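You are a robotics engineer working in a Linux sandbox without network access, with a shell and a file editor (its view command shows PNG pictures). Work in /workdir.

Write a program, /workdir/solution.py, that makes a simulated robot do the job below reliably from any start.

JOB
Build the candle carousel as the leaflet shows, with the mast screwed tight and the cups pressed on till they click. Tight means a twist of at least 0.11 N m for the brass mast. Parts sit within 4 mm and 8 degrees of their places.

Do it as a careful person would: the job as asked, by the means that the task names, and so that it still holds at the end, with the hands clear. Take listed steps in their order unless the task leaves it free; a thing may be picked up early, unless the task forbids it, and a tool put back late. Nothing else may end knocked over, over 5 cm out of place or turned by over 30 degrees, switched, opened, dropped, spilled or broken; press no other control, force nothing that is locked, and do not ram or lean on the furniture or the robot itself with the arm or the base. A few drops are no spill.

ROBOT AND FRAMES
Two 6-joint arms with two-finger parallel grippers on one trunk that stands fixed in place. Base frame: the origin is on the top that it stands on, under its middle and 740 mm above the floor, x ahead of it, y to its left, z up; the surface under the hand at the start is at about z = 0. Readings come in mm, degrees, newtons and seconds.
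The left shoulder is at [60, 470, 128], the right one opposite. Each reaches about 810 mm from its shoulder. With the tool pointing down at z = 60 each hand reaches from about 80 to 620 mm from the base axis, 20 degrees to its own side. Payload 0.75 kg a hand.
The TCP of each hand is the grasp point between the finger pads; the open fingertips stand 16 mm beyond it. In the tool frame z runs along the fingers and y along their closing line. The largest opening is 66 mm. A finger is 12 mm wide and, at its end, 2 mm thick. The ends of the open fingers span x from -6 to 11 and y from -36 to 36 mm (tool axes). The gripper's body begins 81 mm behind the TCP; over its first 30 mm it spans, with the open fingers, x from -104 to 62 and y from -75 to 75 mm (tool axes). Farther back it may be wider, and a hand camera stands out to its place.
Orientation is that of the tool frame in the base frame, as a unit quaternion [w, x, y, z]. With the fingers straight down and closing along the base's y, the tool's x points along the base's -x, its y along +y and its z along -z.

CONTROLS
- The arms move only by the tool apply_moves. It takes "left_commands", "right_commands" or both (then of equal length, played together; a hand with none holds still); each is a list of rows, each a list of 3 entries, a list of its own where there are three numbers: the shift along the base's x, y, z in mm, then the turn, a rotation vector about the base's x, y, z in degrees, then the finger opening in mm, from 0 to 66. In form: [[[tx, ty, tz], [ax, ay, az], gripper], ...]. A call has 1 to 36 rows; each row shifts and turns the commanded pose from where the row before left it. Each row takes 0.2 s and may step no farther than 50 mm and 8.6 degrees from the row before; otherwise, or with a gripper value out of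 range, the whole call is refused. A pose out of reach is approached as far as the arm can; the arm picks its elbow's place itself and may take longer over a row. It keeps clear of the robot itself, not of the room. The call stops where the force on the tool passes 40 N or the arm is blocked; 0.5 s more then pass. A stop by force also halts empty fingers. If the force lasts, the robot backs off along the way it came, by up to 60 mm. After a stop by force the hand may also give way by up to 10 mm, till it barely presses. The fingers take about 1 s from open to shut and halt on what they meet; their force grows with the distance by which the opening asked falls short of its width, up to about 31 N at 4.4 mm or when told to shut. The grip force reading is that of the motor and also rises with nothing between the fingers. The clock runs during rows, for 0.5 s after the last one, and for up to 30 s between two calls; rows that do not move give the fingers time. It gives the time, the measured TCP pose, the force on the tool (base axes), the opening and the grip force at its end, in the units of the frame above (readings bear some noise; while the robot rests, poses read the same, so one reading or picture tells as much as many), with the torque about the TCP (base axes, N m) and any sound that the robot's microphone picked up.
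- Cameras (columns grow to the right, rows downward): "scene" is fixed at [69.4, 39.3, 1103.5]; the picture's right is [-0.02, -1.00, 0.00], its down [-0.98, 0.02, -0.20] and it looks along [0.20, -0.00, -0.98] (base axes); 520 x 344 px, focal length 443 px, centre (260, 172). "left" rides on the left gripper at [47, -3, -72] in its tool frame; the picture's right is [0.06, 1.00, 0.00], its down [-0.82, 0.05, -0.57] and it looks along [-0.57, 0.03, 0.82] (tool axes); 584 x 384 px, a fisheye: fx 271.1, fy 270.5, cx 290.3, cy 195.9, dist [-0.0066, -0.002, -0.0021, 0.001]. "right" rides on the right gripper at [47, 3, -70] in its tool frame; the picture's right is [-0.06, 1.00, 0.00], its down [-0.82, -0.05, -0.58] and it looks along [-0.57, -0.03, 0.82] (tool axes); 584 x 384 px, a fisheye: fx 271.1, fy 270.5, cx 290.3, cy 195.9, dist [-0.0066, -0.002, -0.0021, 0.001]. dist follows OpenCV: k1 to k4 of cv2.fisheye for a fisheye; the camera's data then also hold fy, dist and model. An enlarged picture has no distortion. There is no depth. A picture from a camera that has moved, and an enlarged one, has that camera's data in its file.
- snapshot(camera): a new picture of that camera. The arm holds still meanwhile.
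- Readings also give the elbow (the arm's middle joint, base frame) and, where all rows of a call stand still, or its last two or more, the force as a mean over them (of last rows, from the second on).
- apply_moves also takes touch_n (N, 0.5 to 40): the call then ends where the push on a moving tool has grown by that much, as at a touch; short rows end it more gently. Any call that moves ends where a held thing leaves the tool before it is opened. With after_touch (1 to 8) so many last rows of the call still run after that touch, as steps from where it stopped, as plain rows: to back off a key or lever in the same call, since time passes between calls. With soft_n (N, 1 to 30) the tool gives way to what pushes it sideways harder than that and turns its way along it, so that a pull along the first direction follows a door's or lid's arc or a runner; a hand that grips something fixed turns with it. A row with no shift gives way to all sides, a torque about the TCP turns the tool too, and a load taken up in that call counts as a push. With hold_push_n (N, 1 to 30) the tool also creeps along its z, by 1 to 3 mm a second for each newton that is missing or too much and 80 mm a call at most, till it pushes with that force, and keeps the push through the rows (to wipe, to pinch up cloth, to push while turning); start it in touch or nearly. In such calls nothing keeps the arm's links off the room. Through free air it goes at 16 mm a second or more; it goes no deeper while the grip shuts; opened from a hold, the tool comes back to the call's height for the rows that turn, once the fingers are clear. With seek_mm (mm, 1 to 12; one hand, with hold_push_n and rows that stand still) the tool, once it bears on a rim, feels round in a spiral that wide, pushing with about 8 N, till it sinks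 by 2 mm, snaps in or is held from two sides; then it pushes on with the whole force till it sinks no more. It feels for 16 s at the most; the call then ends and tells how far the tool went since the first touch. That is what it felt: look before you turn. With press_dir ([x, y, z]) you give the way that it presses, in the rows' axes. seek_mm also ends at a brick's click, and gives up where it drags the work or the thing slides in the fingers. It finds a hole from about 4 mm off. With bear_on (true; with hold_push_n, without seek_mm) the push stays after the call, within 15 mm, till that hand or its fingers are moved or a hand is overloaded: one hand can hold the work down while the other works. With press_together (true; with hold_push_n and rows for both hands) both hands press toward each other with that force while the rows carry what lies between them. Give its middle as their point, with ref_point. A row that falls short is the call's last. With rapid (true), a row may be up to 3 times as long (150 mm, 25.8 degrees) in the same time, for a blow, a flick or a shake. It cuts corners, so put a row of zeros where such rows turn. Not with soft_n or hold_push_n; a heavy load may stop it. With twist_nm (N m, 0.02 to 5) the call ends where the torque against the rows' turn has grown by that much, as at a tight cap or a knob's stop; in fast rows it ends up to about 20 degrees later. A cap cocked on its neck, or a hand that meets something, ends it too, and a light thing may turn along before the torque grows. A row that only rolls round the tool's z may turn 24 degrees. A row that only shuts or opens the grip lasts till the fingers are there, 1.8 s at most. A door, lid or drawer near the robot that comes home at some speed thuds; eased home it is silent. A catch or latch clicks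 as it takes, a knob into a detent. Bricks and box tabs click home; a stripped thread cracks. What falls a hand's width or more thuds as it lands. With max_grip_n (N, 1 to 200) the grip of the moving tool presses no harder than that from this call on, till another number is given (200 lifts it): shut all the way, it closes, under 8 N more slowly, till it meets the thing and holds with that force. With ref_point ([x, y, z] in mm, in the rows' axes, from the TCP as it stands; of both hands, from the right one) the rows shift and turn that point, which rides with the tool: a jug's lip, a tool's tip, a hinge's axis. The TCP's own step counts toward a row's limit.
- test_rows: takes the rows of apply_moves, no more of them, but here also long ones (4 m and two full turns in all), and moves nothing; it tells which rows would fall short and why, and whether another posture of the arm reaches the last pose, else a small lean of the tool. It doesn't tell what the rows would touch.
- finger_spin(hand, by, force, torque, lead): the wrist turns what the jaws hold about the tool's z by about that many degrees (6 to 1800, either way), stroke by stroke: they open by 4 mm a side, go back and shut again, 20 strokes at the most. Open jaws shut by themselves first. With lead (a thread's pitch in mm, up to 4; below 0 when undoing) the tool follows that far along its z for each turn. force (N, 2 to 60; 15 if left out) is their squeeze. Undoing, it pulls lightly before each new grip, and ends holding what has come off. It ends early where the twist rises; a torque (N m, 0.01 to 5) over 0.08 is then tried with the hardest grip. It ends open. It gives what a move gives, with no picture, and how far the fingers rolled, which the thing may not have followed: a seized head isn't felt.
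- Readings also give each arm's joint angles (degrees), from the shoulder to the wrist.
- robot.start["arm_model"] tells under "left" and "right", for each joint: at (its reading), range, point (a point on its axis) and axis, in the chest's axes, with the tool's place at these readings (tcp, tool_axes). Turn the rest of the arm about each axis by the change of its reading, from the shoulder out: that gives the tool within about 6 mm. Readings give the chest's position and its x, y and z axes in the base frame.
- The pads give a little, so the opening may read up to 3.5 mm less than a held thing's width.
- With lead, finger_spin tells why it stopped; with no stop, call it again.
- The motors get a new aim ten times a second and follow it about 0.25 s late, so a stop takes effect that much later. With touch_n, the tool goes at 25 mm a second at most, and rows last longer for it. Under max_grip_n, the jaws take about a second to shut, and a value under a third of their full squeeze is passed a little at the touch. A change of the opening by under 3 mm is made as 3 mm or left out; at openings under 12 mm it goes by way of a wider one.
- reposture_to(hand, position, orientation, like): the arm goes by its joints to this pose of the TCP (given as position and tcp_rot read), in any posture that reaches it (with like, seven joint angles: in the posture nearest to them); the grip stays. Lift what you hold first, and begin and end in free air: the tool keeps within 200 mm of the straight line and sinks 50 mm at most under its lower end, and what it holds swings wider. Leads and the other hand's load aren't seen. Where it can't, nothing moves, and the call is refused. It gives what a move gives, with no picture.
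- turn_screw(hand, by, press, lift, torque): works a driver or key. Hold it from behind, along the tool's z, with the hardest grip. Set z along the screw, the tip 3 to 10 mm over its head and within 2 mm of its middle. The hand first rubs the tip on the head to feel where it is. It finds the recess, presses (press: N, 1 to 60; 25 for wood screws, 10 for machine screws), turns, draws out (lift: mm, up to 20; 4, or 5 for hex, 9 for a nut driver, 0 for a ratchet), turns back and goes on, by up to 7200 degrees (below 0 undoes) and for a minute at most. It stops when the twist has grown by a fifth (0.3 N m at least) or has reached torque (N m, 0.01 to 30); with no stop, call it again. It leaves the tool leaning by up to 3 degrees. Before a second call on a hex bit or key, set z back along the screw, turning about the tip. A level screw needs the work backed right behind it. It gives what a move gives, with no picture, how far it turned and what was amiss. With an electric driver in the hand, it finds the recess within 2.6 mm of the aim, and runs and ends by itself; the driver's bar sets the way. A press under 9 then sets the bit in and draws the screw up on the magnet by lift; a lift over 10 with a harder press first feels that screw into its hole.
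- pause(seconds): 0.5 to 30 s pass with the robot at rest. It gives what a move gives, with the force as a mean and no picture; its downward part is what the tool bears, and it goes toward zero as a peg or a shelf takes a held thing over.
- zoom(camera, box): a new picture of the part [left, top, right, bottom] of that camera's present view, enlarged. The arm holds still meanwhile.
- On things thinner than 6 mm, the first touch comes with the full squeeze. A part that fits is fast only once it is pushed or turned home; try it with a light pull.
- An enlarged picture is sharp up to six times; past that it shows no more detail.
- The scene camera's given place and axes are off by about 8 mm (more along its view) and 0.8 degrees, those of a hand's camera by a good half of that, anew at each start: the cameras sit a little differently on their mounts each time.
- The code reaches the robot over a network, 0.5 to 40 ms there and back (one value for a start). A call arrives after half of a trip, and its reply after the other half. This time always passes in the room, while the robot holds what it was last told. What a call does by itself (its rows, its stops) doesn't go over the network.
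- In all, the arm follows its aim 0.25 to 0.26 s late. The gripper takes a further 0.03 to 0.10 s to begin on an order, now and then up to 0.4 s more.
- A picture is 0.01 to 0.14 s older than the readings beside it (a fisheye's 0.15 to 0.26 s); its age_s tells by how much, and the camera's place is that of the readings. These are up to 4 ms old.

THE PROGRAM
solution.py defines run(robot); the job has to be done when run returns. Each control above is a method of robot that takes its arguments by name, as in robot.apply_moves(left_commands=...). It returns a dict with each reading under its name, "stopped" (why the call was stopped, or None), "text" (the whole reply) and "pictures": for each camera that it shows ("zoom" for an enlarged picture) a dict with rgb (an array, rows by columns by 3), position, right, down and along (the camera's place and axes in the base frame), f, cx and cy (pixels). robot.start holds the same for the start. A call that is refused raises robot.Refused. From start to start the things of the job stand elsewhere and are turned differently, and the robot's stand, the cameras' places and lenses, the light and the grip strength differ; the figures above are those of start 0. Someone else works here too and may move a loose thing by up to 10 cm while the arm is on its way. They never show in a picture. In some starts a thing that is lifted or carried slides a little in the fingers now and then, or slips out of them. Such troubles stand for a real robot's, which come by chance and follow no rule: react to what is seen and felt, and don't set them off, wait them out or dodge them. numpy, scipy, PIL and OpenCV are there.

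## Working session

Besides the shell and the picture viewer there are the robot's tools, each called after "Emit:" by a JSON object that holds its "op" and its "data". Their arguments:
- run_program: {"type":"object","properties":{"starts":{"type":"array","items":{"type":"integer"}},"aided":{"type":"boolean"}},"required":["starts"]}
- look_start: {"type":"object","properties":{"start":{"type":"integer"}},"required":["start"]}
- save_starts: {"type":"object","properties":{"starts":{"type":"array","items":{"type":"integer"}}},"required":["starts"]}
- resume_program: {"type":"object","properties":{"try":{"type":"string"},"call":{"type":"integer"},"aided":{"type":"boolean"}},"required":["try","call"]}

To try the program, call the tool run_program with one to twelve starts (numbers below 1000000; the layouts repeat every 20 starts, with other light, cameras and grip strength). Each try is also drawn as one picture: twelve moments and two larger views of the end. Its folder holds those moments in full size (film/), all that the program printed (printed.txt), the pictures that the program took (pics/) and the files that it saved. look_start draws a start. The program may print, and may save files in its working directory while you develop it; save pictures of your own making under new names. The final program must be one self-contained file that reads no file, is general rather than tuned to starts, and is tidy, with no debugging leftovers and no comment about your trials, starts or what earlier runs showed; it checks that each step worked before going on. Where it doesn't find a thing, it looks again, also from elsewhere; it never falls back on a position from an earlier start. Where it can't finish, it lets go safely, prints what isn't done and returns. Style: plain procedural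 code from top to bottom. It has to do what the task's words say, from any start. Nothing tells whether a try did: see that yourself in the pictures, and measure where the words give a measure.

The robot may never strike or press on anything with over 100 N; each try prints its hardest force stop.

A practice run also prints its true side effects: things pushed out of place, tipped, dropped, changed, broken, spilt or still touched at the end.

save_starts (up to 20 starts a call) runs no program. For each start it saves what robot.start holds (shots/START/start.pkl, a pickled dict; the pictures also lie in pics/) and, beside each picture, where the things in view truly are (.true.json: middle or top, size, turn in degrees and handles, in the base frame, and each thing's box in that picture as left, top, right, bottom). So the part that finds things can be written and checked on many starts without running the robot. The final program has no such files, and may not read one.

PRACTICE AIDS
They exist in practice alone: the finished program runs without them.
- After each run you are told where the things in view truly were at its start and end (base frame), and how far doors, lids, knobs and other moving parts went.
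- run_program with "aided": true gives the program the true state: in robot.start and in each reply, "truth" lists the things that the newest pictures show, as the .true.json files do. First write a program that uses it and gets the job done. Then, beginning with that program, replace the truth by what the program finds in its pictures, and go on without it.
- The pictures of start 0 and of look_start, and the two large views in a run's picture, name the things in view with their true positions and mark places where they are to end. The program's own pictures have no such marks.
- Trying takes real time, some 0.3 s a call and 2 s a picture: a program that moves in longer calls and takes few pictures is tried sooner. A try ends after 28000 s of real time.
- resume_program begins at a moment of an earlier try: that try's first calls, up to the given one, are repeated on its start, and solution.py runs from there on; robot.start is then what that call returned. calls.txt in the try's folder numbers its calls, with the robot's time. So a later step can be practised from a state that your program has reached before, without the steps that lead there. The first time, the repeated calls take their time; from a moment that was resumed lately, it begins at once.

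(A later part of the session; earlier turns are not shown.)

```bash
cd /workdir; cat src/00_head* src/10_kin* src/20_move*
```

```text
"""Builds the candle carousel: mast, three cups, three candles, fan wheel, star.

Lengths are in mm, angles in degrees, poses are 4 x 4 matrices in the base frame.
"""
import itertools

import cv2
import numpy as np
from scipy.ndimage import gaussian_filter1d, maximum_filter1d
from scipy.optimize import least_squares
from scipy.spatial.transform import Rotation

HANDS = ("left", "right")
SIDE = {"left": 1, "right": -1}
UP = np.array([0.0, 0.0, 1.0])
RUN = {}        # the robot and its newest readings
ARM = {}        # for each hand: calibration, commanded pose, load
THINGS = {}     # for each thing found: its kind and pose


# ---------------------------------------------------------------- geometry

def unit(v):
    v = np.asarray(v, float)
    return v / (np.linalg.norm(v, axis=-1, keepdims=True) + 1e-12)


def turn(vector):
    return Rotation.from_rotvec(np.radians(vector)).as_matrix()


def turn_of(matrix):
    return np.degrees(Rotation.from_matrix(matrix).as_rotvec())


def frame(position=(0, 0, 0), axes=np.eye(3)):
    pose = np.eye(4)
    pose[:3, :3], pose[:3, 3] = axes, position
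    return pose


def inverse(pose):
    return frame(-pose[:3, :3].T @ pose[:3, 3], pose[:3, :3].T)


def carry(pose, points):
    return np.asarray(points, float) @ pose[:3, :3].T + pose[:3, 3]


def moved(pose, shift):
    return frame(pose[:3, 3] + shift, pose[:3, :3])


def twist(six):
    return frame(six[:3], turn(six[3:]))


def twist_of(pose):
    return np.r_[pose[:3, 3], turn_of(pose[:3, :3])]


def heading(azimuth):
    return np.array([np.cos(np.radians(azimuth)), np.sin(np.radians(azimuth)), 0.0])


def azimuth_of(vector):
    return np.degrees(np.arctan2(vector[1], vector[0]))


def angle_between(a, b):
    return np.degrees(np.arccos(np.clip(unit(a) @ unit(b), -1, 1)))


def swing(a, b):
    """The shortest turn that takes direction a to direction b."""
    return turn(unit(np.cross(a, b)) * angle_between(a, b))


def tool_axes(azimuth, lean):
    """Fingers down, then leant so that they point toward the azimuth; the camera trails."""
    return turn([0, 0, azimuth]) @ turn([0, -lean, 0]) @ np.diag([-1.0, 1.0, -1.0])


# ---------------------------------------------------------------- the arms' kinematics

SHOULDER = {"left": np.array([60.0, 470.0, 128.0]), "right": np.array([60.0, -470.0, 128.0])}
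UPPER_ARM, FOREARM, WRIST_TO_TCP = np.array([60.0, 0.0, 300.0]), 300.0, 200.0
FLANGE = np.array([[0.0, 0.0, 1.0], [0.0, 1.0, 0.0], [-1.0, 0.0, 0.0]])
JOINT_LOW = np.array([-165, -60, 14, -160, 14, -168])
JOINT_HIGH = np.array([165, 65, 160, 160, 119, 168])


def about(axis, angle):
    c, s = np.cos(np.radians(angle)), np.sin(np.radians(angle))
    i, j = (axis + 1) % 3, (axis + 2) % 3
    axes = np.eye(3)
    axes[i, i], axes[j, j], axes[j, i], axes[i, j] = c, c, s, -s
    return axes


def chain(hand, q):
    """The tool's pose, the elbow and the wrist at these joint angles."""
    axes = about(2, q[0]) @ about(1, q[1])
    elbow = SHOULDER[hand] + axes @ UPPER_ARM
    axes = axes @ about(1, q[2] - 90)
    wrist = elbow + FOREARM * axes[:, 0]
    axes = axes @ about(0, q[3]) @ about(1, q[4]) @ about(0, q[5])
    return frame(wrist + WRIST_TO_TCP * axes[:, 0], axes @ FLANGE), elbow, wrist


def solve(hand, pose):
    """Joint angles, elbow up, for a tool pose; the arm is stretched where the pose is too far."""
    w = pose[:3, 3] - WRIST_TO_TCP * pose[:3, 2] - SHOULDER[hand]
    out, far, upper = np.hypot(w[0], w[1]), np.linalg.norm(w), np.linalg.norm(UPPER_ARM)
    rise = np.arctan2(w[2], out) + np.arccos(np.clip((upper**2 + far**2 - FOREARM**2) / (2 * upper * far), -1, 1))
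    pitch = -np.degrees(np.arctan2(w[2] - upper * np.sin(rise), out - upper * np.cos(rise)))
    shoulder = np.degrees(np.arctan2(UPPER_ARM[2], UPPER_ARM[0]) - rise)
    m = (about(2, azimuth_of(w)) @ about(1, pitch)).T @ pose[:3, :3] @ FLANGE.T
    wrist = np.degrees([np.arctan2(m[1, 0], -m[2, 0]), np.arccos(np.clip(m[0, 0], -1, 1)), np.arctan2(m[0, 1], m[0, 2])])
    return np.r_[azimuth_of(w), shoulder, pitch - shoulder + 90, wrist]


def joint_error(q, errors):
    """True minus read joint angles: an offset for each joint, and sag by its lever."""
    fore = np.cos(np.radians(q[1] + q[2] - 90))
    upper = np.sin(np.radians(q[1] + 11))
    return errors[:6] + np.array([0, errors[6] * (upper + fore), errors[7] * fore, 0, 0, 0])


def read_pose(hand):
    w, x, y, z = RUN["read"][hand + "_tcp_rot"]
    return frame(RUN["read"][hand + "_position"], Rotation.from_quat([x, y, z, w]).as_matrix())


def true_joints(hand):
    q = solve(hand, read_pose(hand))
    return q + joint_error(q, ARM[hand]["errors"])


def tool_pose(hand):
    return chain(hand, true_joints(hand))[0]


def opening(hand):
    return RUN["read"][hand + "_gripper_width"]


# ---------------------------------------------------------------- moving

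JOINT_STEP = np.array([7.0, 6.0, 7.0, 12.0, 10.0, 14.0])
DEAD_BAND = np.array([0.11, 0.65, 0.27, 0.13, 0.16, 0.09])  # half the play that friction gives each joint
STIFFNESS = np.array([1.3, 5.5, 7.0, 1.2, 1.3, 0.15])       # N m for each degree that a joint lags
NIMBLE = np.array([0.1, 0.05, 0.15, 0.6, 0.6, 0.6])         # how readily each joint is used for small corrections


def call(name, **arguments):
    reply = getattr(RUN["robot"], name)(**arguments)
    if "clock" in reply:
        RUN["read"] = reply
    return reply


def anchor(hand):
    """Tells the arm its whole pose anew, in free air, since rows only ever add to the last command."""
    arm = ARM[hand]
    pose = chain(hand, arm["command"])[0]
    x, y, z, w = Rotation.from_matrix(pose[:3, :3]).as_quat()
    call("reposture_to", hand=hand, position=pose[:3, 3].tolist(), orientation=[w, x, y, z], like=RUN["read"][hand + "_joint angles"])
    arm["anchored"] = True


def note_hanging(hand):
    """Notes by how much the command leads the joints while nothing touches the arm."""
    ARM[hand]["hanging"] = ARM[hand]["command"] - true_joints(hand) - ARM[hand]["slack"]


def play(hand, joints, grip=None, **options):
    """Commands these joint angles, a row each. Returns the last reply."""
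    arm = ARM[hand]
    if grip is not None:
        arm["grip"] = float(grip)
    for first in range(0, len(joints), 36):
        way = np.array([arm["command"], *joints[first:first + 36]])
        poses = [chain(hand, q)[0] for q in way]
        rows = [[(b[:3, 3] - a[:3, 3]).round(3).tolist(), turn_of(b[:3, :3] @ a[:3, :3].T).round(3).tolist(), arm["grip"]]
                for a, b in zip(poses, poses[1:])]
        reply = call("apply_moves", **{hand + "_commands": rows}, **options)
        for step in np.diff(way, axis=0):
            arm["slack"] = np.clip(arm["slack"] + step, -DEAD_BAND, DEAD_BAND)
        arm["command"] = way[-1]
        if reply["stopped"]:
            arm.update(command=true_joints(hand) + arm["hanging"], slack=np.zeros(6), anchored=False)
            break
    return reply


def paced(hand, start, goals, speed=1.0):
    """Rows from the start through the goals, small enough for the arm."""
    rows = []
    for goal in goals:
        count = max(1, int(np.ceil(np.max(np.abs(goal - start) / JOINT_STEP) / speed)))
        while True:
            steps = np.linspace(start, goal, count + 1)
            poses = [chain(hand, q)[0] for q in steps]
            sizes = [twist_of(inverse(a) @ b) for a, b in zip(poses, poses[1:])]
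            if max(max(np.linalg.norm(s[:3]) / 40, np.linalg.norm(s[3:]) / 8) for s in sizes) <= speed:
                break
            count += 1 + count // 6
        rows += list(steps[1:])
        start = goal
    return rows


def follow(hand, path, speed=1.0, **options):
    """Goes through a path of true joint angles, leading each joint by its dead band."""
    arm = ARM[hand]
    before = true_joints(hand)
    bias = arm["command"] - before - arm["slack"]
    goals, lead = [], arm["slack"]
    for q in path:
        lead = np.where(np.abs(q - before) > 0.03 + 0.2 * DEAD_BAND, np.sign(q - before) * DEAD_BAND, lead)
        goals.append(q + bias + lead)
        before = q
    return play(hand, paced(hand, arm["command"], goals, speed), **options)


def line(hand, start, goal, step=12.0):
    """Joint angles along the straight way between two tool poses."""
    change = turn_of(goal[:3, :3] @ start[:3, :3].T)
    shift = goal[:3, 3] - start[:3, 3]
    count = max(1, int(np.ceil(max(np.linalg.norm(shift) / step, np.linalg.norm(change) / 5))))
    return [solve(hand, frame(start[:3, 3] + shift * s, turn(change * s) @ start[:3, :3]))
            for s in np.arange(1, count + 1) / count]


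def slide(hand, goal, step=12.0, **options):
    return follow(hand, line(hand, tool_pose(hand), goal, step), **options)


def wait(hand, rows=2, grip=None, **options):
    return play(hand, [ARM[hand]["command"]] * rows, grip, **options)


def miss_of(pose, goal, point):
    return np.r_[carry(goal, point) - carry(pose, point), turn_of(goal[:3, :3] @ pose[:3, :3].T)]


def nudge(hand, goal, point, height=1.2, tilt=1.2):
    """One small move that takes a point of the tool frame toward its goal, mostly by the nimble joints."""
    q, scale = true_joints(hand), np.array([0.15, 0.15, 0.4 * height, 0.5 * tilt, 0.5 * tilt, 0.8])
    miss, *nudged = [miss_of(chain(hand, q + step)[0], goal, point) / scale for step in (0, *0.01 * np.eye(6))]
    slopes = (miss - nudged).T / 0.01
    return follow(hand, [q + 0.85 * np.linalg.solve(slopes.T @ slopes + np.diag(NIMBLE**-2), slopes.T @ miss)])


def settle(hand, goal, point, within=0.5, height=1.2, tilt=1.2, tries=7):
    """Nudges till the point is at its goal, and returns how far it is still off sideways."""
    for attempt in range(tries + 1):
        miss = miss_of(tool_pose(hand), goal, point)
        worst = max(np.hypot(*miss[:2]) / within, abs(miss[2]) / height, np.hypot(*miss[3:5]) / tilt)
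        if attempt == tries or worst < 1 + 0.12 * attempt:
            return np.hypot(*miss[:2])
        nudge(hand, goal, point, height, tilt)


def lag_for(hand, force):
    """By how much the command has to lead the joints for the tool to push with this force."""
    q = true_joints(hand)
    levers = np.array([chain(hand, q + 0.01 * one)[0][:3, 3] - chain(hand, q)[0][:3, 3] for one in np.eye(6)])
    return levers @ force / np.radians(0.01) / 1000 / STIFFNESS
```

```bash
cd /workdir; cat src/30_see* src/35_shapes*
```

```text
# ---------------------------------------------------------------- cameras and outlines

def view_of(hand, picture):
    """A picture with what is needed to project into it."""
    fisheye = picture.get("model") == "fisheye"
    return {"hand": hand, "joints": solve(hand, read_pose(hand)), "opening": opening(hand),
            "image": picture["rgb"].astype(np.float32), "pose": tool_pose(hand) @ ARM[hand]["mount"],
            "screens": [(fingers(opening(hand), 0.6), tool_pose(hand))],
            "focal": np.array([picture["f"], picture.get("fy", picture["f"])]),
            "centre": np.array([picture["cx"], picture["cy"]]) - 0.5,
            "bend": np.r_[picture["dist"][::-1], 1.0] if fisheye else None}


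def project(view, points):
    p = carry(inverse(view["pose"]), points)
    if view["bend"] is None:
        scale = 1 / np.maximum(p[..., 2], 1e-3)
    else:
        off = np.hypot(p[..., 0], p[..., 1]) + 1e-9
        angle = np.arctan2(off, p[..., 2])
        scale = angle * np.polyval(view["bend"], angle**2) / off
    return view["centre"] + view["focal"] * p[..., :2] * scale[..., None]


def rays(view, pixels):
    xy = (np.asarray(pixels, float) - view["centre"]) / view["focal"]
    off = np.linalg.norm(xy, axis=-1, keepdims=True) + 1e-9
    angle = np.arctan(off)
    if view["bend"] is not None:
        for _ in range(5):
            angle = off / np.polyval(view["bend"], np.minimum(angle, 1.4) ** 2)
    return np.concatenate([np.sin(angle) * xy / off, np.cos(angle)], -1) @ view["pose"][:3, :3].T


def on_level(view, pixels, height):
    ray, eye = rays(view, pixels), view["pose"][:3, 3]
    return eye + ray * (height - eye[2]) / np.minimum(ray[..., 2:], -1e-3)


def in_picture(view, pixels, border=4):
    rows, columns = view["image"].shape[:2]
    inside = (pixels > border).all(-1) & (pixels < [columns - 1 - border, rows - 1 - border]).all(-1)
    if view["bend"] is not None:
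        inside &= np.linalg.norm(pixels - view["centre"], axis=-1) < 280
    return inside


def snapshot(hand):
    return view_of(hand, call("snapshot", camera=hand)["pictures"][hand])


def close_up(hand, points, border=12):
    """An enlarged picture round these points."""
    wide = dict(ARM[hand]["lens"], pose=tool_pose(hand) @ ARM[hand]["mount"])
    pixels = np.clip(project(wide, points), [20, 0], [564, 384])
    half = np.clip((pixels.max(0) - pixels.min(0)).max() / 2 + border, 40, 190)
    middle = np.clip((pixels.max(0) + pixels.min(0)) / 2, half, np.array([584, 384]) - half)
    box = np.r_[middle - half, middle + half].round().astype(int).tolist()
    return view_of(hand, call("zoom", camera=hand, box=box)["pictures"]["zoom"])


def turned(profile, step, at=(0, 0, 0)):
    """A solid of revolution; a profile row is radius, height and how well that crease shows."""
    return {"profile": np.array(profile, float), "step": step, "at": np.array(at, float)}


def faceted(faces, step, edges=None):
    """A solid of flat faces, each of which is seen whole from its middle."""
    faces = [np.array(face, float) for face in faces]
    sides = [(face[i - 1], face[i], face.mean(0)) for face in faces for i in range(len(face))]
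    if edges is None:
        edges = {tuple(((a + b) / 2).round(2)): (a, b) for a, b, _ in sides}.values()
    points, tangents = [], []
    for a, b in edges:
        count = int(np.linalg.norm(b - a) / step + 0.5)
        points += [a + (b - a) * (i + 0.5) / count for i in range(count)]
        tangents += [unit(b - a)] * count
    return {"triangles": np.array(sides), "points": np.array(points), "tangents": np.array(tangents)}


def hides(model, points, eye):
    """Which of the points the model hides from the eye, all in the model's frame."""
    hidden = np.zeros(len(points), bool)
    way = eye - points
    for solid in model:
        if "profile" in solid:
            (r0, z0), (r1, z1) = solid["profile"][:-1, :2].T, solid["profile"][1:, :2].T
            z1 = np.where(np.abs(z1 - z0) < 1e-3, z0 + 1e-3, z1)
            (px, py, pz), (dx, dy, dz) = (points - solid["at"]).T[:, :, None], way.T[:, :, None]
            slope = (r1 - r0) / (z1 - z0)
            m, n = r0 + slope * (pz - z0), slope * dz
            a, b, c = dx * dx + dy * dy - n * n, px * dx + py * dy - m * n, px * px + py * py - m * m
            root = np.sqrt(np.maximum(b * b - a * c, 0))
            for sign in (-1, 1):
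                t = (sign * root - b) / (a + 1e-12)
                share = (pz + t * dz - z0) / (z1 - z0)
                hidden |= ((root > 0) & (t > 0) & (t < 1) & (share >= 0) & (share <= 1)).any(1)
        else:
            a, b, c = np.moveaxis(solid["triangles"] - eye, 1, 0)
            volume = np.sum(np.cross(a, b) * c, 1)
            shares = np.stack([-way @ np.cross(u, v).T for u, v in ((b, c), (c, a), (a, b))]) / (volume + 1e-12)
            hidden |= ((shares >= 0).all(0) & (shares.sum(0) > 1.002)).any(1)
    return hidden


def turned_outline(solid, eye, coarse):
    """Silhouette and creases of a solid of revolution, as points, tangents and weights."""
    profile, step, eye = solid["profile"], solid["step"] * coarse, eye - solid["at"]
    along = unit(np.diff(profile[:, :2], axis=0))
    normal = along[:, ::-1] * [1, -1]
    out, bearing = np.hypot(eye[0], eye[1]), np.arctan2(eye[1], eye[0])
    rows = []
    for i, (nr, nz) in enumerate(normal):
        count = int(np.linalg.norm(profile[i + 1, :2] - profile[i, :2]) / step + 0.5)
        if nr > 0.05 and count:
            r, z = np.linspace(profile[i, :2], profile[i + 1, :2], 2 * count + 1)[1::2].T
            cosine = (nr * r + nz * (z - eye[2])) / (nr * out + 1e-9)
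            for sign in (-1, 1):
                rows.append(np.broadcast_arrays(r, z, bearing + sign * np.arccos(np.clip(cosine, -1, 1)),
                                                nr, nz, 0.0, *along[i], np.abs(cosine) < 0.97))
        r, z, crease = profile[i]
        if i and r > 0.3:
            angle = np.linspace(0, 2 * np.pi, max(8, int(2 * np.pi * r / step)), endpoint=False)
            one, two = [n[0] * (out * np.cos(angle - bearing) - r) + n[1] * (eye[2] - z) > 0 for n in normal[i - 1:i + 1]]
            rows.append(np.broadcast_arrays(r, z, angle, *unit(normal[i - 1] + normal[i]), 1.0, 0.0, 0.0,
                                            np.where(one != two, crease >= 0, max(crease, 0) * one)))
    rows = np.hstack([np.array(row, float) for row in rows])
    r, z, angle, nr, nz, round_, tr, tz, weight = rows[:, rows[-1] > 0, None]
    radial = np.hstack([np.cos(angle), np.sin(angle), 0 * angle])
    points = solid["at"] + (r + 0.02 * nr) * radial + (z + 0.02 * nz) * UP
    return points, round_ * np.cross(UP, radial) + tr * radial + tz * UP, weight[:, 0]


def outline(view, model, pose, screens=(), coarse=1.0):
    """The model's edges that the view shows: points and tangents in its own frame, and weights."""
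    eye = carry(inverse(pose), view["pose"][:3, 3])
    parts = [turned_outline(solid, eye, coarse) if "profile" in solid else
             (solid["points"], solid["tangents"], np.ones(len(solid["points"]))) for solid in model]
    points, tangents, weights = (np.concatenate(column) for column in zip(*parts))
    keep = in_picture(view, project(view, carry(pose, points))) & ~hides(model, points, eye)
    for screen, place in (*view["screens"], *screens):
        keep[keep] = ~hides(screen, carry(inverse(place) @ pose, points[keep]), carry(inverse(place), view["pose"][:3, 3]))
    return points[keep], tangents[keep], weights[keep]


def pixel_normals(view, pose, points, tangents):
    pixels = project(view, carry(pose, points))
    along = unit(project(view, carry(pose, points + 0.1 * tangents)) - pixels)
    return pixels, along[:, ::-1] * [-1, 1]


def nearest_edges(view, pixels, normals, spread):
    """For each outline pixel, the offset along its normal to the likeliest edge, and that edge's strength."""
    offsets = np.arange(-3 * spread - 3, 3 * spread + 3.01, 0.5)
    colours = 0
    for aside in (-1.5, 0, 1.5):
        at = pixels[:, None] + offsets[:, None] * normals[:, None] + aside * normals[:, None, ::-1] * [1, -1]
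        colours = colours + cv2.remap(view["image"], at.astype(np.float32), None, cv2.INTER_LINEAR,
                                      borderMode=cv2.BORDER_REPLICATE) / 3
    slope = 2 * np.linalg.norm(gaussian_filter1d(colours, 2, axis=1, order=1), axis=2)
    strength = slope / (gaussian_filter1d(colours.mean(2), 4, axis=1) + 40)
    peak = strength == maximum_filter1d(strength, 3, axis=1)
    peak[:, :3] = peak[:, -3:] = False
    merit = peak * np.minimum(strength, 0.12) * np.exp(-0.5 * (offsets / spread) ** 2)
    row, best = np.arange(len(pixels)), np.clip(merit.argmax(1), 1, len(offsets) - 2)
    a, b, c = strength[row, best - 1], strength[row, best], strength[row, best + 1]
    return offsets[best] + np.clip(0.25 * (a - c) / np.minimum(a - 2 * b + c, -1e-9), -0.5, 0.5), b * peak[row, best]


def refine(views, model, pose, prior, screens=(), spreads=(6, 4, 3, 2, 1.5, 1.5)):
    """Draws the model's outline onto the edges in the views.

    prior is a frame, the pose expected there, and how far the thing may be from that along and about
    the frame's axes. Returns the pose and the share of the outline that lies on an edge.
    """
    pivot, expected, leeway = prior
    support = 0.0
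    for spread in spreads:
        lines, offsets, weights = [], [], []
        for view in views:
            points, tangents, weight = outline(view, model, pose, screens)
            if len(points) < 8:
                continue
            pixels, normals = pixel_normals(view, pose, points, tangents)
            offset, strength = nearest_edges(view, pixels, normals, spread)
            nudged = [project(view, carry(pivot @ twist(0.01 * six) @ inverse(pivot) @ pose, points)) for six in np.eye(6)]
            lines.append(np.stack([np.sum((p - pixels) * normals, 1) for p in nudged], 1) / 0.01)
            offsets.append(offset)
            weights.append(np.c_[weight, np.minimum(strength / 0.04, 1)])
        if not lines:
            return pose, 0.0
        slopes, offset, (weight, clear) = np.vstack(lines), np.concatenate(offsets), np.vstack(weights).T
        astray = twist_of(inverse(pivot) @ pose @ inverse(expected) @ pivot)
        stiffness = np.diag((1.0 + spread) ** 2 / np.square(leeway))
        step = np.zeros(6)
        for scale in (1.0, 0.6, 0.4, 0.4):
            trust = weight * clear / (1 + ((offset - slopes @ step) / (scale * spread)) ** 2) ** 2
            step = np.linalg.solve(slopes.T @ (trust[:, None] * slopes) + stiffness,
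                                   slopes.T @ (trust * offset) - stiffness @ astray)
        pose = twist(twist_of(pivot @ twist(step) @ inverse(pivot) @ pose))
        support = np.sum(weight * clear * np.exp(-0.5 * ((offset - slopes @ step) / 0.9) ** 2)) / max(weight.sum(), 30)
    return pose, support


def shifted_guesses(view, model, guesses, reach, screens=(), keep=4):
    """Slides each guess across the picture by up to reach mm and returns the best matches."""
    eye = view["pose"][:3, 3]
    middle = np.mean([carry(guesses[0], s["at"] + UP * s["profile"][:, 1].mean() if "profile" in s else s["points"].mean(0))
                      for s in model], axis=0)
    far, spot = np.linalg.norm(middle - eye), project(view, middle)
    pixel = far * np.linalg.norm(rays(view, spot + [1, 0]) - rays(view, spot))
    shrink = int(np.clip(round(reach / pixel / 16), 1, 4))
    cells = int(reach / pixel / shrink) + 1
    small = cv2.resize(view["image"], None, fx=1 / shrink, fy=1 / shrink, interpolation=cv2.INTER_AREA)
    small = cv2.GaussianBlur(small, (0, 0), 0.8)
    gx, gy = (cv2.Sobel(small, cv2.CV_32F, *order) / 8 / (small.mean(2, keepdims=True) + 40) for order in ((1, 0), (0, 1)))
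    size = np.sqrt(np.sum(gx * gx + gy * gy, 2)) + 1e-6
    answers = []
    for angle in np.arange(12) * np.pi / 12:
        match = np.linalg.norm(gx * np.cos(angle) + gy * np.sin(angle), axis=2) / size
        answer = cv2.GaussianBlur((size / (size + 0.05) * match**8).astype(np.float32), (0, 0), 0.8)
        answers.append(np.pad(answer - 0.7 * cv2.blur(answer, (15, 15)), cells + 1))
    found = []
    for guess in guesses:
        points, tangents, weights = outline(view, model, guess, screens, 1.5)
        if len(points) < 8:
            continue
        pixels, normals = pixel_normals(view, guess, points, tangents)
        kinds = np.round(np.arctan2(normals[:, 1], normals[:, 0]) / np.pi * 12).astype(int) % 12
        score = np.zeros((2 * cells + 1, 2 * cells + 1), np.float32)
        for (x, y), kind, weight in zip(np.round((pixels + 0.5) / shrink + 0.5).astype(int), kinds, weights / (weights.sum() + 10)):
            score += np.float32(weight) * answers[kind][y:y + 2 * cells + 1, x:x + 2 * cells + 1]
        for _ in range(2):
            y, x = np.unravel_index(score.argmax(), score.shape)
            shift = far * (rays(view, spot + shrink * (np.array([x, y]) - cells)) - rays(view, spot))
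            found.append((-score[y, x], len(found), moved(guess, shift)))
            score[max(y - 3, 0):y + 4, max(x - 3, 0):x + 4] = -1
    return [pose for _, _, pose in sorted(found)[:keep]]


def locate(views, model, guesses, reach, prior, screens=(), good=0.78, rounds=4):
    """The best pose near the guesses, and its support."""
    pivot, _, leeway = prior
    chance = np.random.default_rng(0)
    starts, best = guesses[:1] + shifted_guesses(views[0], model, guesses, reach, screens, 3), (guesses[0], 0.0)
    for _ in range(rounds):
        fits = [refine(views, model, pose, prior, screens, (12, 7, 4, 2.5)) for pose in starts]
        fit = refine(views, model, max(fits, key=lambda fit: fit[1])[0], prior, screens, (4, 2.5, 1.5, 1.5))
        best = max(best, fit, key=lambda fit: fit[1])
        if best[1] > good:
            break
        shaken = [pivot @ twist(chance.normal(size=6) * np.minimum(leeway, 4) * 0.7) @ inverse(pivot) @ pose
                  for pose in [best[0], guesses[0]] * 4]
        starts = shaken[:3] + shifted_guesses(views[0], model, shaken, reach, screens, 3)
    return best


# ---------------------------------------------------------------- shapes, each with its origin under its foot

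BASE_TOP, STUD_TOP, PEG_TOP, PEG_CIRCLE = 13.0, 24.0, 20.8, 47.1
PEGS = [PEG_CIRCLE * heading(120 * k) for k in range(3)]
DISC = turned([(0, 3, 0), (75, 3, -1), (75, 10.5, 0), (72, 13, 0), (0, 13, 0)], 3.0)
STUD = turned([(0, 13, 0), (3, 13, -1), (3, 22.8, 0), (1.9, 24, 0.5), (0, 24, 0)], 0.8)
PEG_SOLIDS = [turned([(0, 13, 0), (3.92, 13, -1), (3.92, 19.3, 0.5), (2.8, 20.8, 0.5), (0, 20.8, 0)], 0.8, at) for at in PEGS]
BASE = [DISC, STUD] + PEG_SOLIDS


def prism(one, two, step):
    return faceted([one, two] + [[one[i - 1], one[i], two[i], two[i - 1]] for i in range(len(one))], step)


def box(half_x, half_y, height):
    foot = np.array([(-half_x, -half_y, 0), (half_x, -half_y, 0), (half_x, half_y, 0), (-half_x, half_y, 0)])
    return prism(foot, foot + height * UP, 2.5)


BLADE = np.array([(9, -3.5, 0), (56, -15.5, 0), (62, -11, 0), (62, 11, 0), (56, 15.5, 0), (9, 3.5, 0)]) @ about(0, 25).T + 11.3 * UP
BLADES = [BLADE @ about(2, 45 * k).T for k in range(8)]
STAR = np.array([about(0, 36 * k) @ UP * (10.6 if k % 2 else 23.7) + 36 * UP for k in range(10)])
SHAPES = {
    "base": BASE,
    "mast": [turned([(0, 0, 0), (12, 0, 0), (12, 11.5, 0.3), (5.95, 17.5, 0.2), (5.95, 85, -1), (9.45, 89, 0.3), (9.45, 118, 0.5),
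                     (4, 123, 0.3), (2.47, 123, 0), (2.47, 148, 0.3), (0, 150, 0)], 1.0)],
    "cup": [turned([(0, 0, 0), (15.9, 0, 0), (15.9, 8.9, -1), (19, 8.9, 0), (19, 10.9, 0.5), (9.48, 11, 0.3), (9.48, 28.5, 0.5),
                    (8.96, 29, 0), (8.17, 29, 0.5), (6.97, 27.7, 1), (6.97, 12, 0), (0, 12, 0)], 0.8)],
    "candle": [turned([(0, 0, 0), (6.42, 0, 0), (6.42, 70.9, 0.5), (2.45, 75, 0.2), (0.58, 75, 0), (0.58, 81.8, 0), (0, 81.8, 0)], 0.8)],
    "fan": [turned([(0, 0, 0), (9, 0, 0), (9, 26, 0.7), (9, 39.55, 0.5), (8.55, 40, 0), (4.7, 40, 1), (3.47, 38.75, 1),
                    (3.47, 26, 0), (0, 26, 0)], 0.7),
            faceted(BLADES, 3.0, [(blade[i], blade[i + 1]) for blade in BLADES for i in (0, 2, 4)])],
    "star": [prism(STAR + [4.85, 0, 0], STAR - [4.85, 0, 0], 1.5), turned([(0, 0, 0), (3, 0, 0), (3, 25, -1), (0, 25, 0)], 0.7)],
    "block": [box(20, 20, 18)],
    "rack": [box(20, 75, 26)]}

FINGER_TIP = np.array([(7.7, 0, 16), (-2.3, 0, 16), (-2.3, 1.55, 16), (7.7, 1.55, 16)])
FINGER_ROOT = np.array([(24, 5.6, -45), (-23.3, 5.6, -45), (-23.3, 26.5, -45), (20.5, 26.7, -45)])


def fingers(width, swell=0.0):
    """Both fingers in the tool frame, with the edges that the hand's camera sees against the room."""
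    model = []
    for side in (-1, 1):
        growth = swell * np.array([(1, -1, 1), (-1, -1, 1), (-1, 1, 1), (1, 1, 1)])
        tip, root = [(ring + growth + [0, width / 2, 0]) * [1, side, 1] for ring in (FINGER_TIP, FINGER_ROOT)]
        faces = [tip, root] + [[tip[i - 1], tip[i], root[i], root[i - 1]] for i in range(4)]
        edges = [(tip[0], tip[1]), (tip[1], (tip[1] + root[1]) / 2), (tip[3], (2 * tip[3] + root[3]) / 3)]
        model.append(faceted(faces, 0.8, edges))
    return model
```

```bash
cd /workdir; cat src/38_plan* src/40_calib* src/45_search* src/47_start*
```

```text
# ---------------------------------------------------------------- keeping clear of things

FINGER_BOXES = np.array([[(-6, 0, 4), (11, 6.5, 16)], [(-12, 1, -12), (15.5, 13, 4)], [(-18, 2, -28), (20, 20, -12)],
                         [(-26, 4, -81), (24, 27, -28)]], float)
HAND_BOXES = np.array([[(-25, 0, -105), (25, 75, -81)], [(38, 0, -92), (64, 17, -62)], [(-35, 0, -235), (35, 38, -105)],
                       [(-120, 0, -140), (-30, 25, -88)]], float)
PARK = {hand: frame([280, 360 * SIDE[hand], 300], tool_axes(-70 * SIDE[hand], 25)) for hand in HANDS}
POLE = np.array([(0, 0, z, 55 if z < 50 else 30) for z in range(0, 700, 35)], float)


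def column(radius, low, high, at=(0, 0)):
    return [(*at, z, radius) for z in np.linspace(low, high, int((high - low) / radius) + 2)]


def ring(count, reach, height, radius):
    return [(*(reach * heading(360 * k / count))[:2], height, radius) for k in range(count)]


BALLS = {"base": ring(16, 58, 4, 18) + ring(6, 28, 4, 18) + [(0, 0, 10, 15)],
         "mast": [(0, 0, 6, 14)] + column(7, 15, 86) + column(10.5, 92, 116) + column(3.5, 126, 148),
         "cup": ring(8, 11, 6, 9) + [(0, 0, 22, 12)],
         "candle": column(7.3, 5, 70) + [(0, 0, 79, 3)],
         "fan": ring(20, 50, 10, 12) + ring(10, 28, 10, 11) + column(10, 6, 34),
         "star": [(0, 0, 38, 14), (0, 0, 54, 7), (0, 18, 43, 7), (0, -18, 43, 7), (0, 11, 22, 7), (0, -11, 22, 7), (0, 0, 4, 4)],
         "block": [(x, y, 7, 13) for x in (-11, 0, 11) for y in (-11, 0, 11)],
         "rack": [(x, y, 15, 13) for x in (-11, 11) for y in range(-66, 67, 12)]}


def balls_of(kind, pose):
    balls = np.array(BALLS[kind], float)
    return np.c_[carry(pose, balls[:, :3]), balls[:, 3]]


def hand_boxes(width):
    return np.concatenate([FINGER_BOXES + [0, width / 2, 0], HAND_BOXES])


def pose_of(name):
    for hand in HANDS:
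        if ARM[hand]["load"] == name:
            return tool_pose(hand) @ THINGS[name]["in hand"]
    return THINGS[name]["pose"]


def obstacles(without=()):
    """Balls that cover the known things and the camera's pole."""
    return np.vstack([POLE] + [balls_of(thing["kind"], pose_of(name)) for name, thing in THINGS.items() if name not in without])


def arm_balls(hand):
    pose, elbow, wrist = chain(hand, true_joints(hand))
    balls = [(*carry(pose, at), radius) for at, radius in (((0, 0, -10), 50), ((0, 0, -80), 80), ((-75, 0, -115), 55), ((0, 0, -150), 55))]
    return balls + [(*at, 45) for at in np.linspace(wrist, elbow, 7)]


def ease(hand, q):
    """How far the arm is from its limits and from sticking out sideways, in degrees or their worth."""
    wrist = chain(hand, q)[2] - SHOULDER[hand]
    outward = SIDE[hand] * max(UPPER_ARM[2] * np.sin(np.radians(q[0])) * np.sin(np.radians(q[1])), wrist[1], key=lambda y: SIDE[hand] * y)
    return min((q - JOINT_LOW).min(), (JOINT_HIGH - q).min(), (604 - np.linalg.norm(wrist)) / 2.5,
               (np.hypot(*wrist[:2]) - 175) / 3, (72 - outward) / 2)


def room(hand, q, balls, width, floor=0.0, load=None):
    """The least gap that the arm and its load leave to the balls, the floor and the leaflet behind the base."""
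    pose, elbow, wrist = chain(hand, q)
    boxes = hand_boxes(width)
    local = carry(inverse(pose), balls[:, :3])
    local[:, 1] = np.abs(local[:, 1])
    outside = np.maximum(np.maximum(boxes[:, 0] - local[:, None], local[:, None] - boxes[:, 1]), 0)
    gaps = [np.linalg.norm(outside, axis=2).min(1) - balls[:, 3]]
    share = np.clip((balls[:, :3] - wrist) @ (elbow - wrist) / FOREARM**2, 0, 1)
    gaps.append(np.linalg.norm(balls[:, :3] - wrist - np.outer(share, elbow - wrist), axis=1) - balls[:, 3] - 38)
    corners = np.vstack([np.c_[boxes[:, i, 0], side * boxes[:, 1, 1], boxes[:, k, 2]] for i in (0, 1) for k in (0, 1) for side in (-1, 1)])
    body = np.c_[carry(pose, corners), np.zeros(len(corners))]
    if load is not None:
        held = balls_of(load[0], pose @ load[1])
        gaps.append((np.linalg.norm(held[:, None, :3] - balls[:, :3], axis=2) - held[:, 3:] - balls[:, 3]).ravel())
        body = np.vstack([body, held])
    gaps.append(body[:, 2] - body[:, 3] - floor)
    if "base" in THINGS:
        x, _, z = THINGS["base"]["pose"][:3, 3]
        gaps.append(0.8 * (x + 140 - body[:, 0]) + 0.6 * (body[:, 2] - z) - body[:, 3])
    return np.concatenate(gaps).min()


def load_of(hand):
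    name = ARM[hand]["load"]
    return name and (THINGS[name]["kind"], THINGS[name]["in hand"])


def route(hand, goal, margin=22.0, tries=500):
    """Joint angles along a free way to the goal: straight, or else by way of one or two poses between."""
    balls = np.vstack([obstacles([ARM[hand]["load"]]), arm_balls(HANDS[hand == "left"])])
    width, load, start, floor = max(opening(hand), ARM[hand]["grip"]), load_of(hand), tool_pose(hand), RUN["floor"]
    limits = [0] + [ease(hand, solve(hand, pose)) - 1 for pose in (start, goal)]
    ends = [(pose[:3, 3], room(hand, solve(hand, pose), balls, width, floor, load)) for pose in (start, goal)]

    def free(a, b):
        path = line(hand, a, b, 20.0)
        steps = np.abs(np.diff([solve(hand, a)] + path, axis=0)).max(1)
        for i in sorted(range(len(path)), key=lambda i: i * 0.618 % 1):
            at = chain(hand, path[i])[0][:3, 3]
            need = min([margin] + [gap - 1 + 0.2 * np.linalg.norm(at - end) for end, gap in ends])
            if steps[i] > 25 or ease(hand, path[i]) < min(limits) or room(hand, path[i], balls, width, floor, load) < need:
                return None
        return path

    chance = np.random.default_rng(0)
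    change = turn_of(goal[:3, :3] @ start[:3, :3].T)
    trees = [[(start, [])], [(goal, [])]]
    path = free(start, goal)
    for attempt in range(0 if path else tries):
        share, scatter = chance.uniform(-0.1, 1.1), min(20 + 2 * attempt, 160)
        at = start[:3, 3] + share * (goal[:3, 3] - start[:3, 3]) + scatter * chance.normal(size=3) * [0.7, 0.7, 0]
        at[2] += abs(chance.normal()) * (scatter + 40)
        wobble = scatter * chance.normal(size=3) * ([0, 0, 0.3] if load else [0.08, 0.08, 0.3])
        between = frame(at, turn(wobble) @ turn(change * np.clip(share, 0, 1)) @ start[:3, :3])
        if ease(hand, solve(hand, between)) < 2:
            continue
        links = []
        for tree in trees:
            nearest = min(tree, key=lambda node: np.linalg.norm(node[0][:3, 3] - at))
            for pose, way in [tree[0]] + [nearest] * (nearest is not tree[0]):
                leg = free(between, pose)
                if leg:
                    links.append(leg + way)
                    tree.append((between, [solve(hand, between)] + links[-1]))
                    break
        if len(links) == 2:
            return links[0][::-1] + [solve(hand, between)] + links[1]
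    return path


def travel(hand, goal, speed=1.0):
    """Takes the hand to the goal by a free way and tells whether it got there."""
    if not ARM[hand].get("anchored"):
        anchor(hand)
    note_hanging(hand)
    path = route(hand, goal)
    return bool(path) and not follow(hand, path, speed)["stopped"]


def parked(hand):
    return np.linalg.norm(tool_pose(hand)[:3, 3] - PARK[hand][:3, 3]) < 40


def park(hand):
    return parked(hand) or travel(hand, PARK[hand])


def go(hand, goal):
    """Like travel, once the other hand is out of the way."""
    return park(HANDS[hand == "left"]) and travel(hand, goal)


def viewpoint(hand, target, azimuth, lean, distance):
    """The tool's pose from which the camera sees the target above the fingers, if the hand can be there."""
    axes = tool_axes(azimuth, lean)
    pose = frame(target - axes @ (distance * turn([0, -17, 0]) @ UP + ARM[hand]["mount"][:3, 3]), axes)
    q = solve(hand, pose)
    if ease(hand, q) > 3 and room(hand, q, obstacles([ARM[hand]["load"]]), 66, RUN["floor"], load_of(hand)) > 15:
        return pose
    return None


def viewpoints(hand, target, leans, distances):
    poses = [viewpoint(hand, target, *way) for way in itertools.product(range(-180, 180, 20), leans, distances)]
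    return [pose for pose in poses if pose is not None]


def look_from(hand, pose):
    if not ARM[hand]["load"]:
        ARM[hand]["grip"] = 66.0
    return pose is not None and go(hand, pose) and not wait(hand, 1)["stopped"]


# ---------------------------------------------------------------- calibrating both arms on the base

def start_arm(hand):
    picture = RUN["robot"].start["pictures"][hand]
    axes = Rotation.from_matrix(np.stack([picture["right"], picture["down"], picture["along"]], 1)).as_matrix()
    mount = inverse(read_pose(hand)) @ frame(picture["position"], axes)
    ARM[hand] = {"errors": np.zeros(8), "mount": mount, "given mount": mount, "finger mount": None,
                 "command": solve(hand, read_pose(hand)), "hanging": np.zeros(6), "slack": np.zeros(6), "anchored": False,
                 "grip": 66.0, "load": None, "sights": []}
    ARM[hand]["lens"] = view_of(hand, picture)


def find_mount(hand):
    """Places the camera on the hand by where it sees the fingers, at two openings."""
    views = []
    for width in (46, 18):
        wait(hand, 4, width)
        views.append(close_up(hand, carry(tool_pose(hand), [(10, -30, 16), (-12, 30, -10)]), 25))
    mount, poses = ARM[hand]["given mount"], []
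    prior = (np.eye(4), np.eye(4), [5, 5, 5, 0.3, 0.3, 0.3])
    for view in views:
        view.update(pose=mount, screens=[])
        guesses = [frame(unit(mount[:3, 3]) * depth) for depth in (0, -5, 5, -10, 10)]
        pose, support = locate([view], fingers(view["opening"]), guesses, 13, prior)
        poses += [twist_of(pose)] * int(support > 0.5)
    wait(hand, 3, 66)
    if poses:
        ARM[hand]["mount"] = ARM[hand]["finger mount"] = inverse(twist(np.mean(poses, axis=0))) @ mount
    return bool(poses)


def adjust():
    """Fits joint errors, camera mounts and the base's pose to all sights of the base."""
    base = THINGS["base"]["pose"]
    level = frame(base[:3, 3], about(2, azimuth_of(base[:3, 0])))

    def unpack(x):
        arms = {hand: (part[:8], twist(part[8:]) @ ARM[hand]["given mount"]) for hand, part in zip(HANDS, (x[4:18], x[18:]))}
        return level @ twist([*x[:3], 0, 0, x[3]]), arms

    def misfit(x):
        pose, arms = unpack(x)
        terms = [x[:4] / 50, x[4:] / np.tile([2, 1, 1, 3, 3, 3, 0.5, 0.5, 4, 4, 4, 0.4, 0.4, 0.4], 2)]
        for hand, (errors, mount) in arms.items():
            if ARM[hand]["finger mount"] is not None:
                terms.append(twist_of(ARM[hand]["finger mount"] @ inverse(mount)) / [0.15, 0.1, 0.3, 1, 1, 1])
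            for q, seen in ARM[hand]["sights"]:
                camera = chain(hand, q + joint_error(q, errors))[0] @ mount
                terms.append(twist_of(inverse(pose) @ camera @ seen) / [0.4, 0.4, 0.5, 0.2, 0.2, 0.15])
        return np.concatenate(terms)

    x = np.concatenate([np.zeros(4)] + [np.r_[ARM[hand]["errors"], twist_of(ARM[hand]["mount"] @ inverse(ARM[hand]["given mount"]))]
                                        for hand in HANDS])
    x = least_squares(misfit, x, max_nfev=6).x
    fit = least_squares(misfit, x, loss="soft_l1", f_scale=1.5, max_nfev=15)
    THINGS["base"]["pose"], arms = unpack(fit.x)
    for hand, (errors, mount) in arms.items():
        ARM[hand].update(errors=errors, mount=mount)
    return np.sqrt(np.mean(fit.fun**2))


# ---------------------------------------------------------------- searching the table

CELL = 4.0
GRID = np.stack(np.meshgrid(np.arange(60, 600, CELL), np.arange(-520, 520, CELL), indexing="ij"), -1)
BRASS, RED, WOOD, WAX, MAT, SEEN = range(6)
COLOUR = {"base": RED, "mast": BRASS, "cup": BRASS, "candle": WAX, "fan": BRASS, "star": RED, "block": WOOD, "rack": WOOD}
HOLDER = {"candle": "rack", "star": "block"}
INVENTORY = ["fan", "mast", "rack", "block", "star", "candle 1", "candle 2", "candle 3", "cup 1", "cup 2", "cup 3"]
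SURVEY = [(190, 70, 40, 0), (390, 90, 20, 5), (390, 290, 0, 10), (220, 290, 0, -5), (280, 130, 80, 20), (300, 340, -30, 5)]


def ramp(value, low, high):
    return np.clip((value - low) / (high - low), 0, 1)


def tints(view):
    """For each pixel, how much it looks like each material, and whether it shows the room and not the black hand."""
    if "tints" not in view:
        red, green, blue = np.log(cv2.GaussianBlur(view["image"], (0, 0), 0.7) + 8).transpose(2, 0, 1)
        warm, yellow = red - green, green - blue
        greenish = (warm < -0.03) & (yellow > 0.03) & (green > 3.9)
        warm, yellow = [tone - np.median(np.r_[tone[greenish], [usual] * 500]) for tone, usual in ((warm, -0.2), (yellow, 0.18))]
        brass, scarlet, mat = ramp(yellow, 0.25, 0.52), ramp(warm, 0.6, 0.9), ramp(warm, 0.2, 0.1)
        seen = np.maximum(ramp(green, 3.6, 4.0), np.maximum(brass, scarlet))
        rest, tan = (1 - brass) * (1 - scarlet) * (1 - mat) * seen, ramp(yellow, 0.07, 0.16)
        view["tints"] = np.dstack([brass, scarlet, rest * tan, rest * (1 - tan), mat * seen * (1 - brass), seen]).astype(np.float32)
    return view["tints"]


def layer(views, height):
    """A map of the level at this height: for each cell, the share of the views that show each material there."""
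    points, total = np.dstack([GRID, np.full(GRID.shape[:2], height)]), 0
    for view in views:
        way = points - view["pose"][:3, 3]
        weight = unit(way)[..., 2:] ** 2 * (way[..., 2:] < 0)
        total = total + weight * cv2.remap(tints(view), project(view, points).astype(np.float32), None, cv2.INTER_LINEAR)
    return (total / (total[..., SEEN:] + 0.15)).astype(np.float32)


def smooth(values, size):
    return cv2.GaussianBlur(values, (0, 0), size / CELL)


def find_base(views):
    """The place where a red disc of the base's size lies on the green mat, if there is one."""
    seen = layer(views, 20.0)
    radius = CELL * np.hypot(*np.mgrid[-28:29, -28:29])
    disc, round_it = [(ring / ring.sum()).astype(np.float32) for ring in (radius < 70, (radius > 84) & (radius < 110))]
    score = cv2.filter2D(seen[..., RED], -1, disc - round_it) * cv2.filter2D(seen[..., MAT], -1, round_it)
    best = np.unravel_index(score.argmax(), score.shape)
    return frame([*GRID[best], 20.0 - BASE_TOP + 2]) if score[best] > 0.12 else None


def stances(kind):
    """The ways in which a thing may stand on the mat, over the origin."""
    spins = {"fan": range(0, 45, 9), "star": range(0, 180, 30), "block": range(0, 90, 30), "rack": range(0, 180, 15)}
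    raised = {"star": 4, "candle": 6}.get(kind, 0)
    return [frame((floor_level() + raised) * UP, about(2, spin)) for spin in spins.get(kind, [0])]


def likely_places(views, kind, poses, count):
    """Free places at which the views show the kind's colour all over its body, and less of it round about."""
    layers, scores = {}, []
    for pose in poses:
        body, score = balls_of(kind, pose), 0
        for x, y, z, _ in body:
            level = 6 * round(z / 6)
            if level not in layers:
                layers[level] = layer(views, level)[..., COLOUR[kind]]
            score = score + np.roll(layers[level], (-round(x / CELL), -round(y / CELL)), (0, 1)) / len(body)
        scores.append(smooth(score, 2) - 0.7 * smooth(score, 2.5 * body[:, 3].max()))
    score, which = np.max(scores, axis=0), np.argmax(scores, axis=0)
    score[GRID[..., 0] > THINGS["base"]["pose"][0, 3] + 145] = 0
    for name, thing in THINGS.items():
        for x, y, _, radius in balls_of(thing["kind"], pose_of(name)):
            near = np.linalg.norm(GRID - [x, y], axis=2) < radius + 6
            score[near] *= 1.1 if HOLDER.get(kind) == thing["kind"] else COLOUR[thing["kind"]] != COLOUR[kind]
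    places = []
    while len(places) < count and score.max() > 0.12:
        best = np.unravel_index(score.argmax(), score.shape)
        places.append((score[best], moved(poses[which[best]], [*GRID[best], 0])))
        score[np.linalg.norm(GRID - GRID[best], axis=2) < 22] = 0
    return places


def named(kind):
    return [name for name, thing in THINGS.items() if thing["kind"] == kind]


def search(views, kind):
    """The likeliest pose of one more thing of this kind, by colour and by outline, and how sure that is."""
    best = None, 0.0
    for score, place in likely_places(views, kind, stances(kind), 3):
        middle = balls_of(kind, place)[:, :3].mean(0)
        pixels = [project(view, middle) for view in views]
        near = [view for view, (x, y) in zip(views, pixels) if in_picture(view, np.array([x, y]), 20)
                and tints(view)[int(y) - 12:int(y) + 13, int(x) - 12:int(x) + 13, SEEN].mean() > 0.8]
        near = sorted(near, key=lambda view: np.linalg.norm(view["pose"][:3, 3] - middle))[:4]
        if near and score + 0.6 > best[1]:
            tilt = 12 if kind in ("cup", "fan") else 1
            guesses = [place] + [moved(pose, place[:3, 3] * [1, 1, 0]) for pose in stances(kind)[1:] if kind != "rack"]
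            pose, support = locate(near, SHAPES[kind], guesses, 12, (place, place, [12, 12, 0.5 * tilt, tilt, tilt, 60]),
                                   screens_near(middle, near), 0.5, 2)
            if all(np.linalg.norm(pose_of(name)[:3, 3] - pose[:3, 3]) > 14 for name in named(kind)):
                best = max(best, (pose, score + support), key=lambda found: found[1])
    return best


def survey(rounds=2):
    """Looks over the whole table with both hands and enters the things that are missing."""
    views = []
    for attempt in range(rounds):
        missing = [name for name in INVENTORY if name not in THINGS]
        if not missing:
            break
        for hand in sorted(HANDS, key=parked):
            for x, y, azimuth, lean in SURVEY:
                if look_from(hand, viewpoint(hand, [x, SIDE[hand] * y, 10], -SIDE[hand] * (azimuth + 25 * attempt), lean, 370 - 40 * attempt)):
                    views.append(snapshot(hand))
        RUN.setdefault("mat", layer(views, floor_level())[..., MAT])
        for name in missing:
            pose, sure = search(views, name.split()[0])
            if sure > 0.95 - 0.15 * attempt:
                THINGS[name] = {"kind": name.split()[0], "pose": pose, "built": False}
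    RUN["floor"] = 35.0
    return [name for name in INVENTORY if name not in THINGS]
# ---------------------------------------------------------------- getting ready

def sight_base(hand, rough):
    """A close look at the base: the view, the base's pose in it and the support."""
    pose = THINGS["base"]["pose"]
    if rough:
        pose = find_base([snapshot(hand)])
        if pose is None:
            return None, None, 0.0
    view = close_up(hand, carry(pose, [80 * heading(a) + 10 * UP for a in range(0, 360, 30)]), 24 if rough else 14)
    spins = sorted(range(-56, 60, 8), key=abs) if rough else (0, -4, 4)
    guesses = [pose @ frame(height * UP, about(2, spin)) for spin in spins for height in (0, -10, 10)]
    return view, *locate([view], BASE, guesses, 30, (pose, pose, [20, 20, 20, 4, 4, 40 if rough else 5]), screens_for(view, "base"))


def calibrate_arm(hand):
    """Sights the base from postures that differ as much as the room allows."""
    sights, tried = ARM[hand]["sights"], []
    while len(sights) < 7 and len(tried) < 12:
        poses = viewpoints(hand, carry(THINGS["base"]["pose"], BASE_TOP * UP), (0, 15, 30, 42), (285, 345))
        postures = np.array([solve(hand, pose) for pose in poses]).reshape(-1, 6)
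        novelty = [min([np.linalg.norm((q - other) / [20, 20, 20, 35, 25, 70]) for other in tried] + [1.8])
                   + min(ease(hand, q), 20) / 25 - abs(q[5]) / 400 for q in postures]
        if not poses:
            break
        tried.append(postures[np.argmax(novelty)])
        if look_from(hand, poses[np.argmax(novelty)]):
            view, pose, support = sight_base(hand, not sights)
            if support > 0.6:
                if not any(ARM[either]["sights"] for either in HANDS):
                    THINGS["base"]["pose"] = pose
                spin = azimuth_of(pose[:3, 0]) - azimuth_of(THINGS["base"]["pose"][:3, 0])
                sights.append((view["joints"], inverse(view["pose"]) @ pose @ frame(axes=about(2, -120 * round(spin / 120)))))
                adjust()
    return len(sights) >= 3


def calibrate():
    """Finds the base and calibrates both arms by it. Tells whether that worked."""
    for hand in HANDS:
        start_arm(hand)
    for hand in sorted(HANDS, key=lambda hand: -abs(read_pose(hand)[1, 3])):
        park(hand)
    for hand in HANDS:
        if not find_mount(hand) and look_from(hand, viewpoint(hand, [250, 250 * SIDE[hand], 0], 0, 0, 370)):
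            find_mount(hand)
    pose = find_base([snapshot(hand) for hand in HANDS])
    for hand, (x, y, azimuth, lean) in itertools.product(HANDS, SURVEY):
        if pose is None and look_from(hand, viewpoint(hand, [x, SIDE[hand] * y, 10], -SIDE[hand] * azimuth, lean, 370)):
            pose = find_base([snapshot(hand)])
    if pose is None:
        return False
    THINGS["base"] = {"kind": "base", "pose": pose, "built": True}
    return all(calibrate_arm(hand) for hand in HANDS)
```

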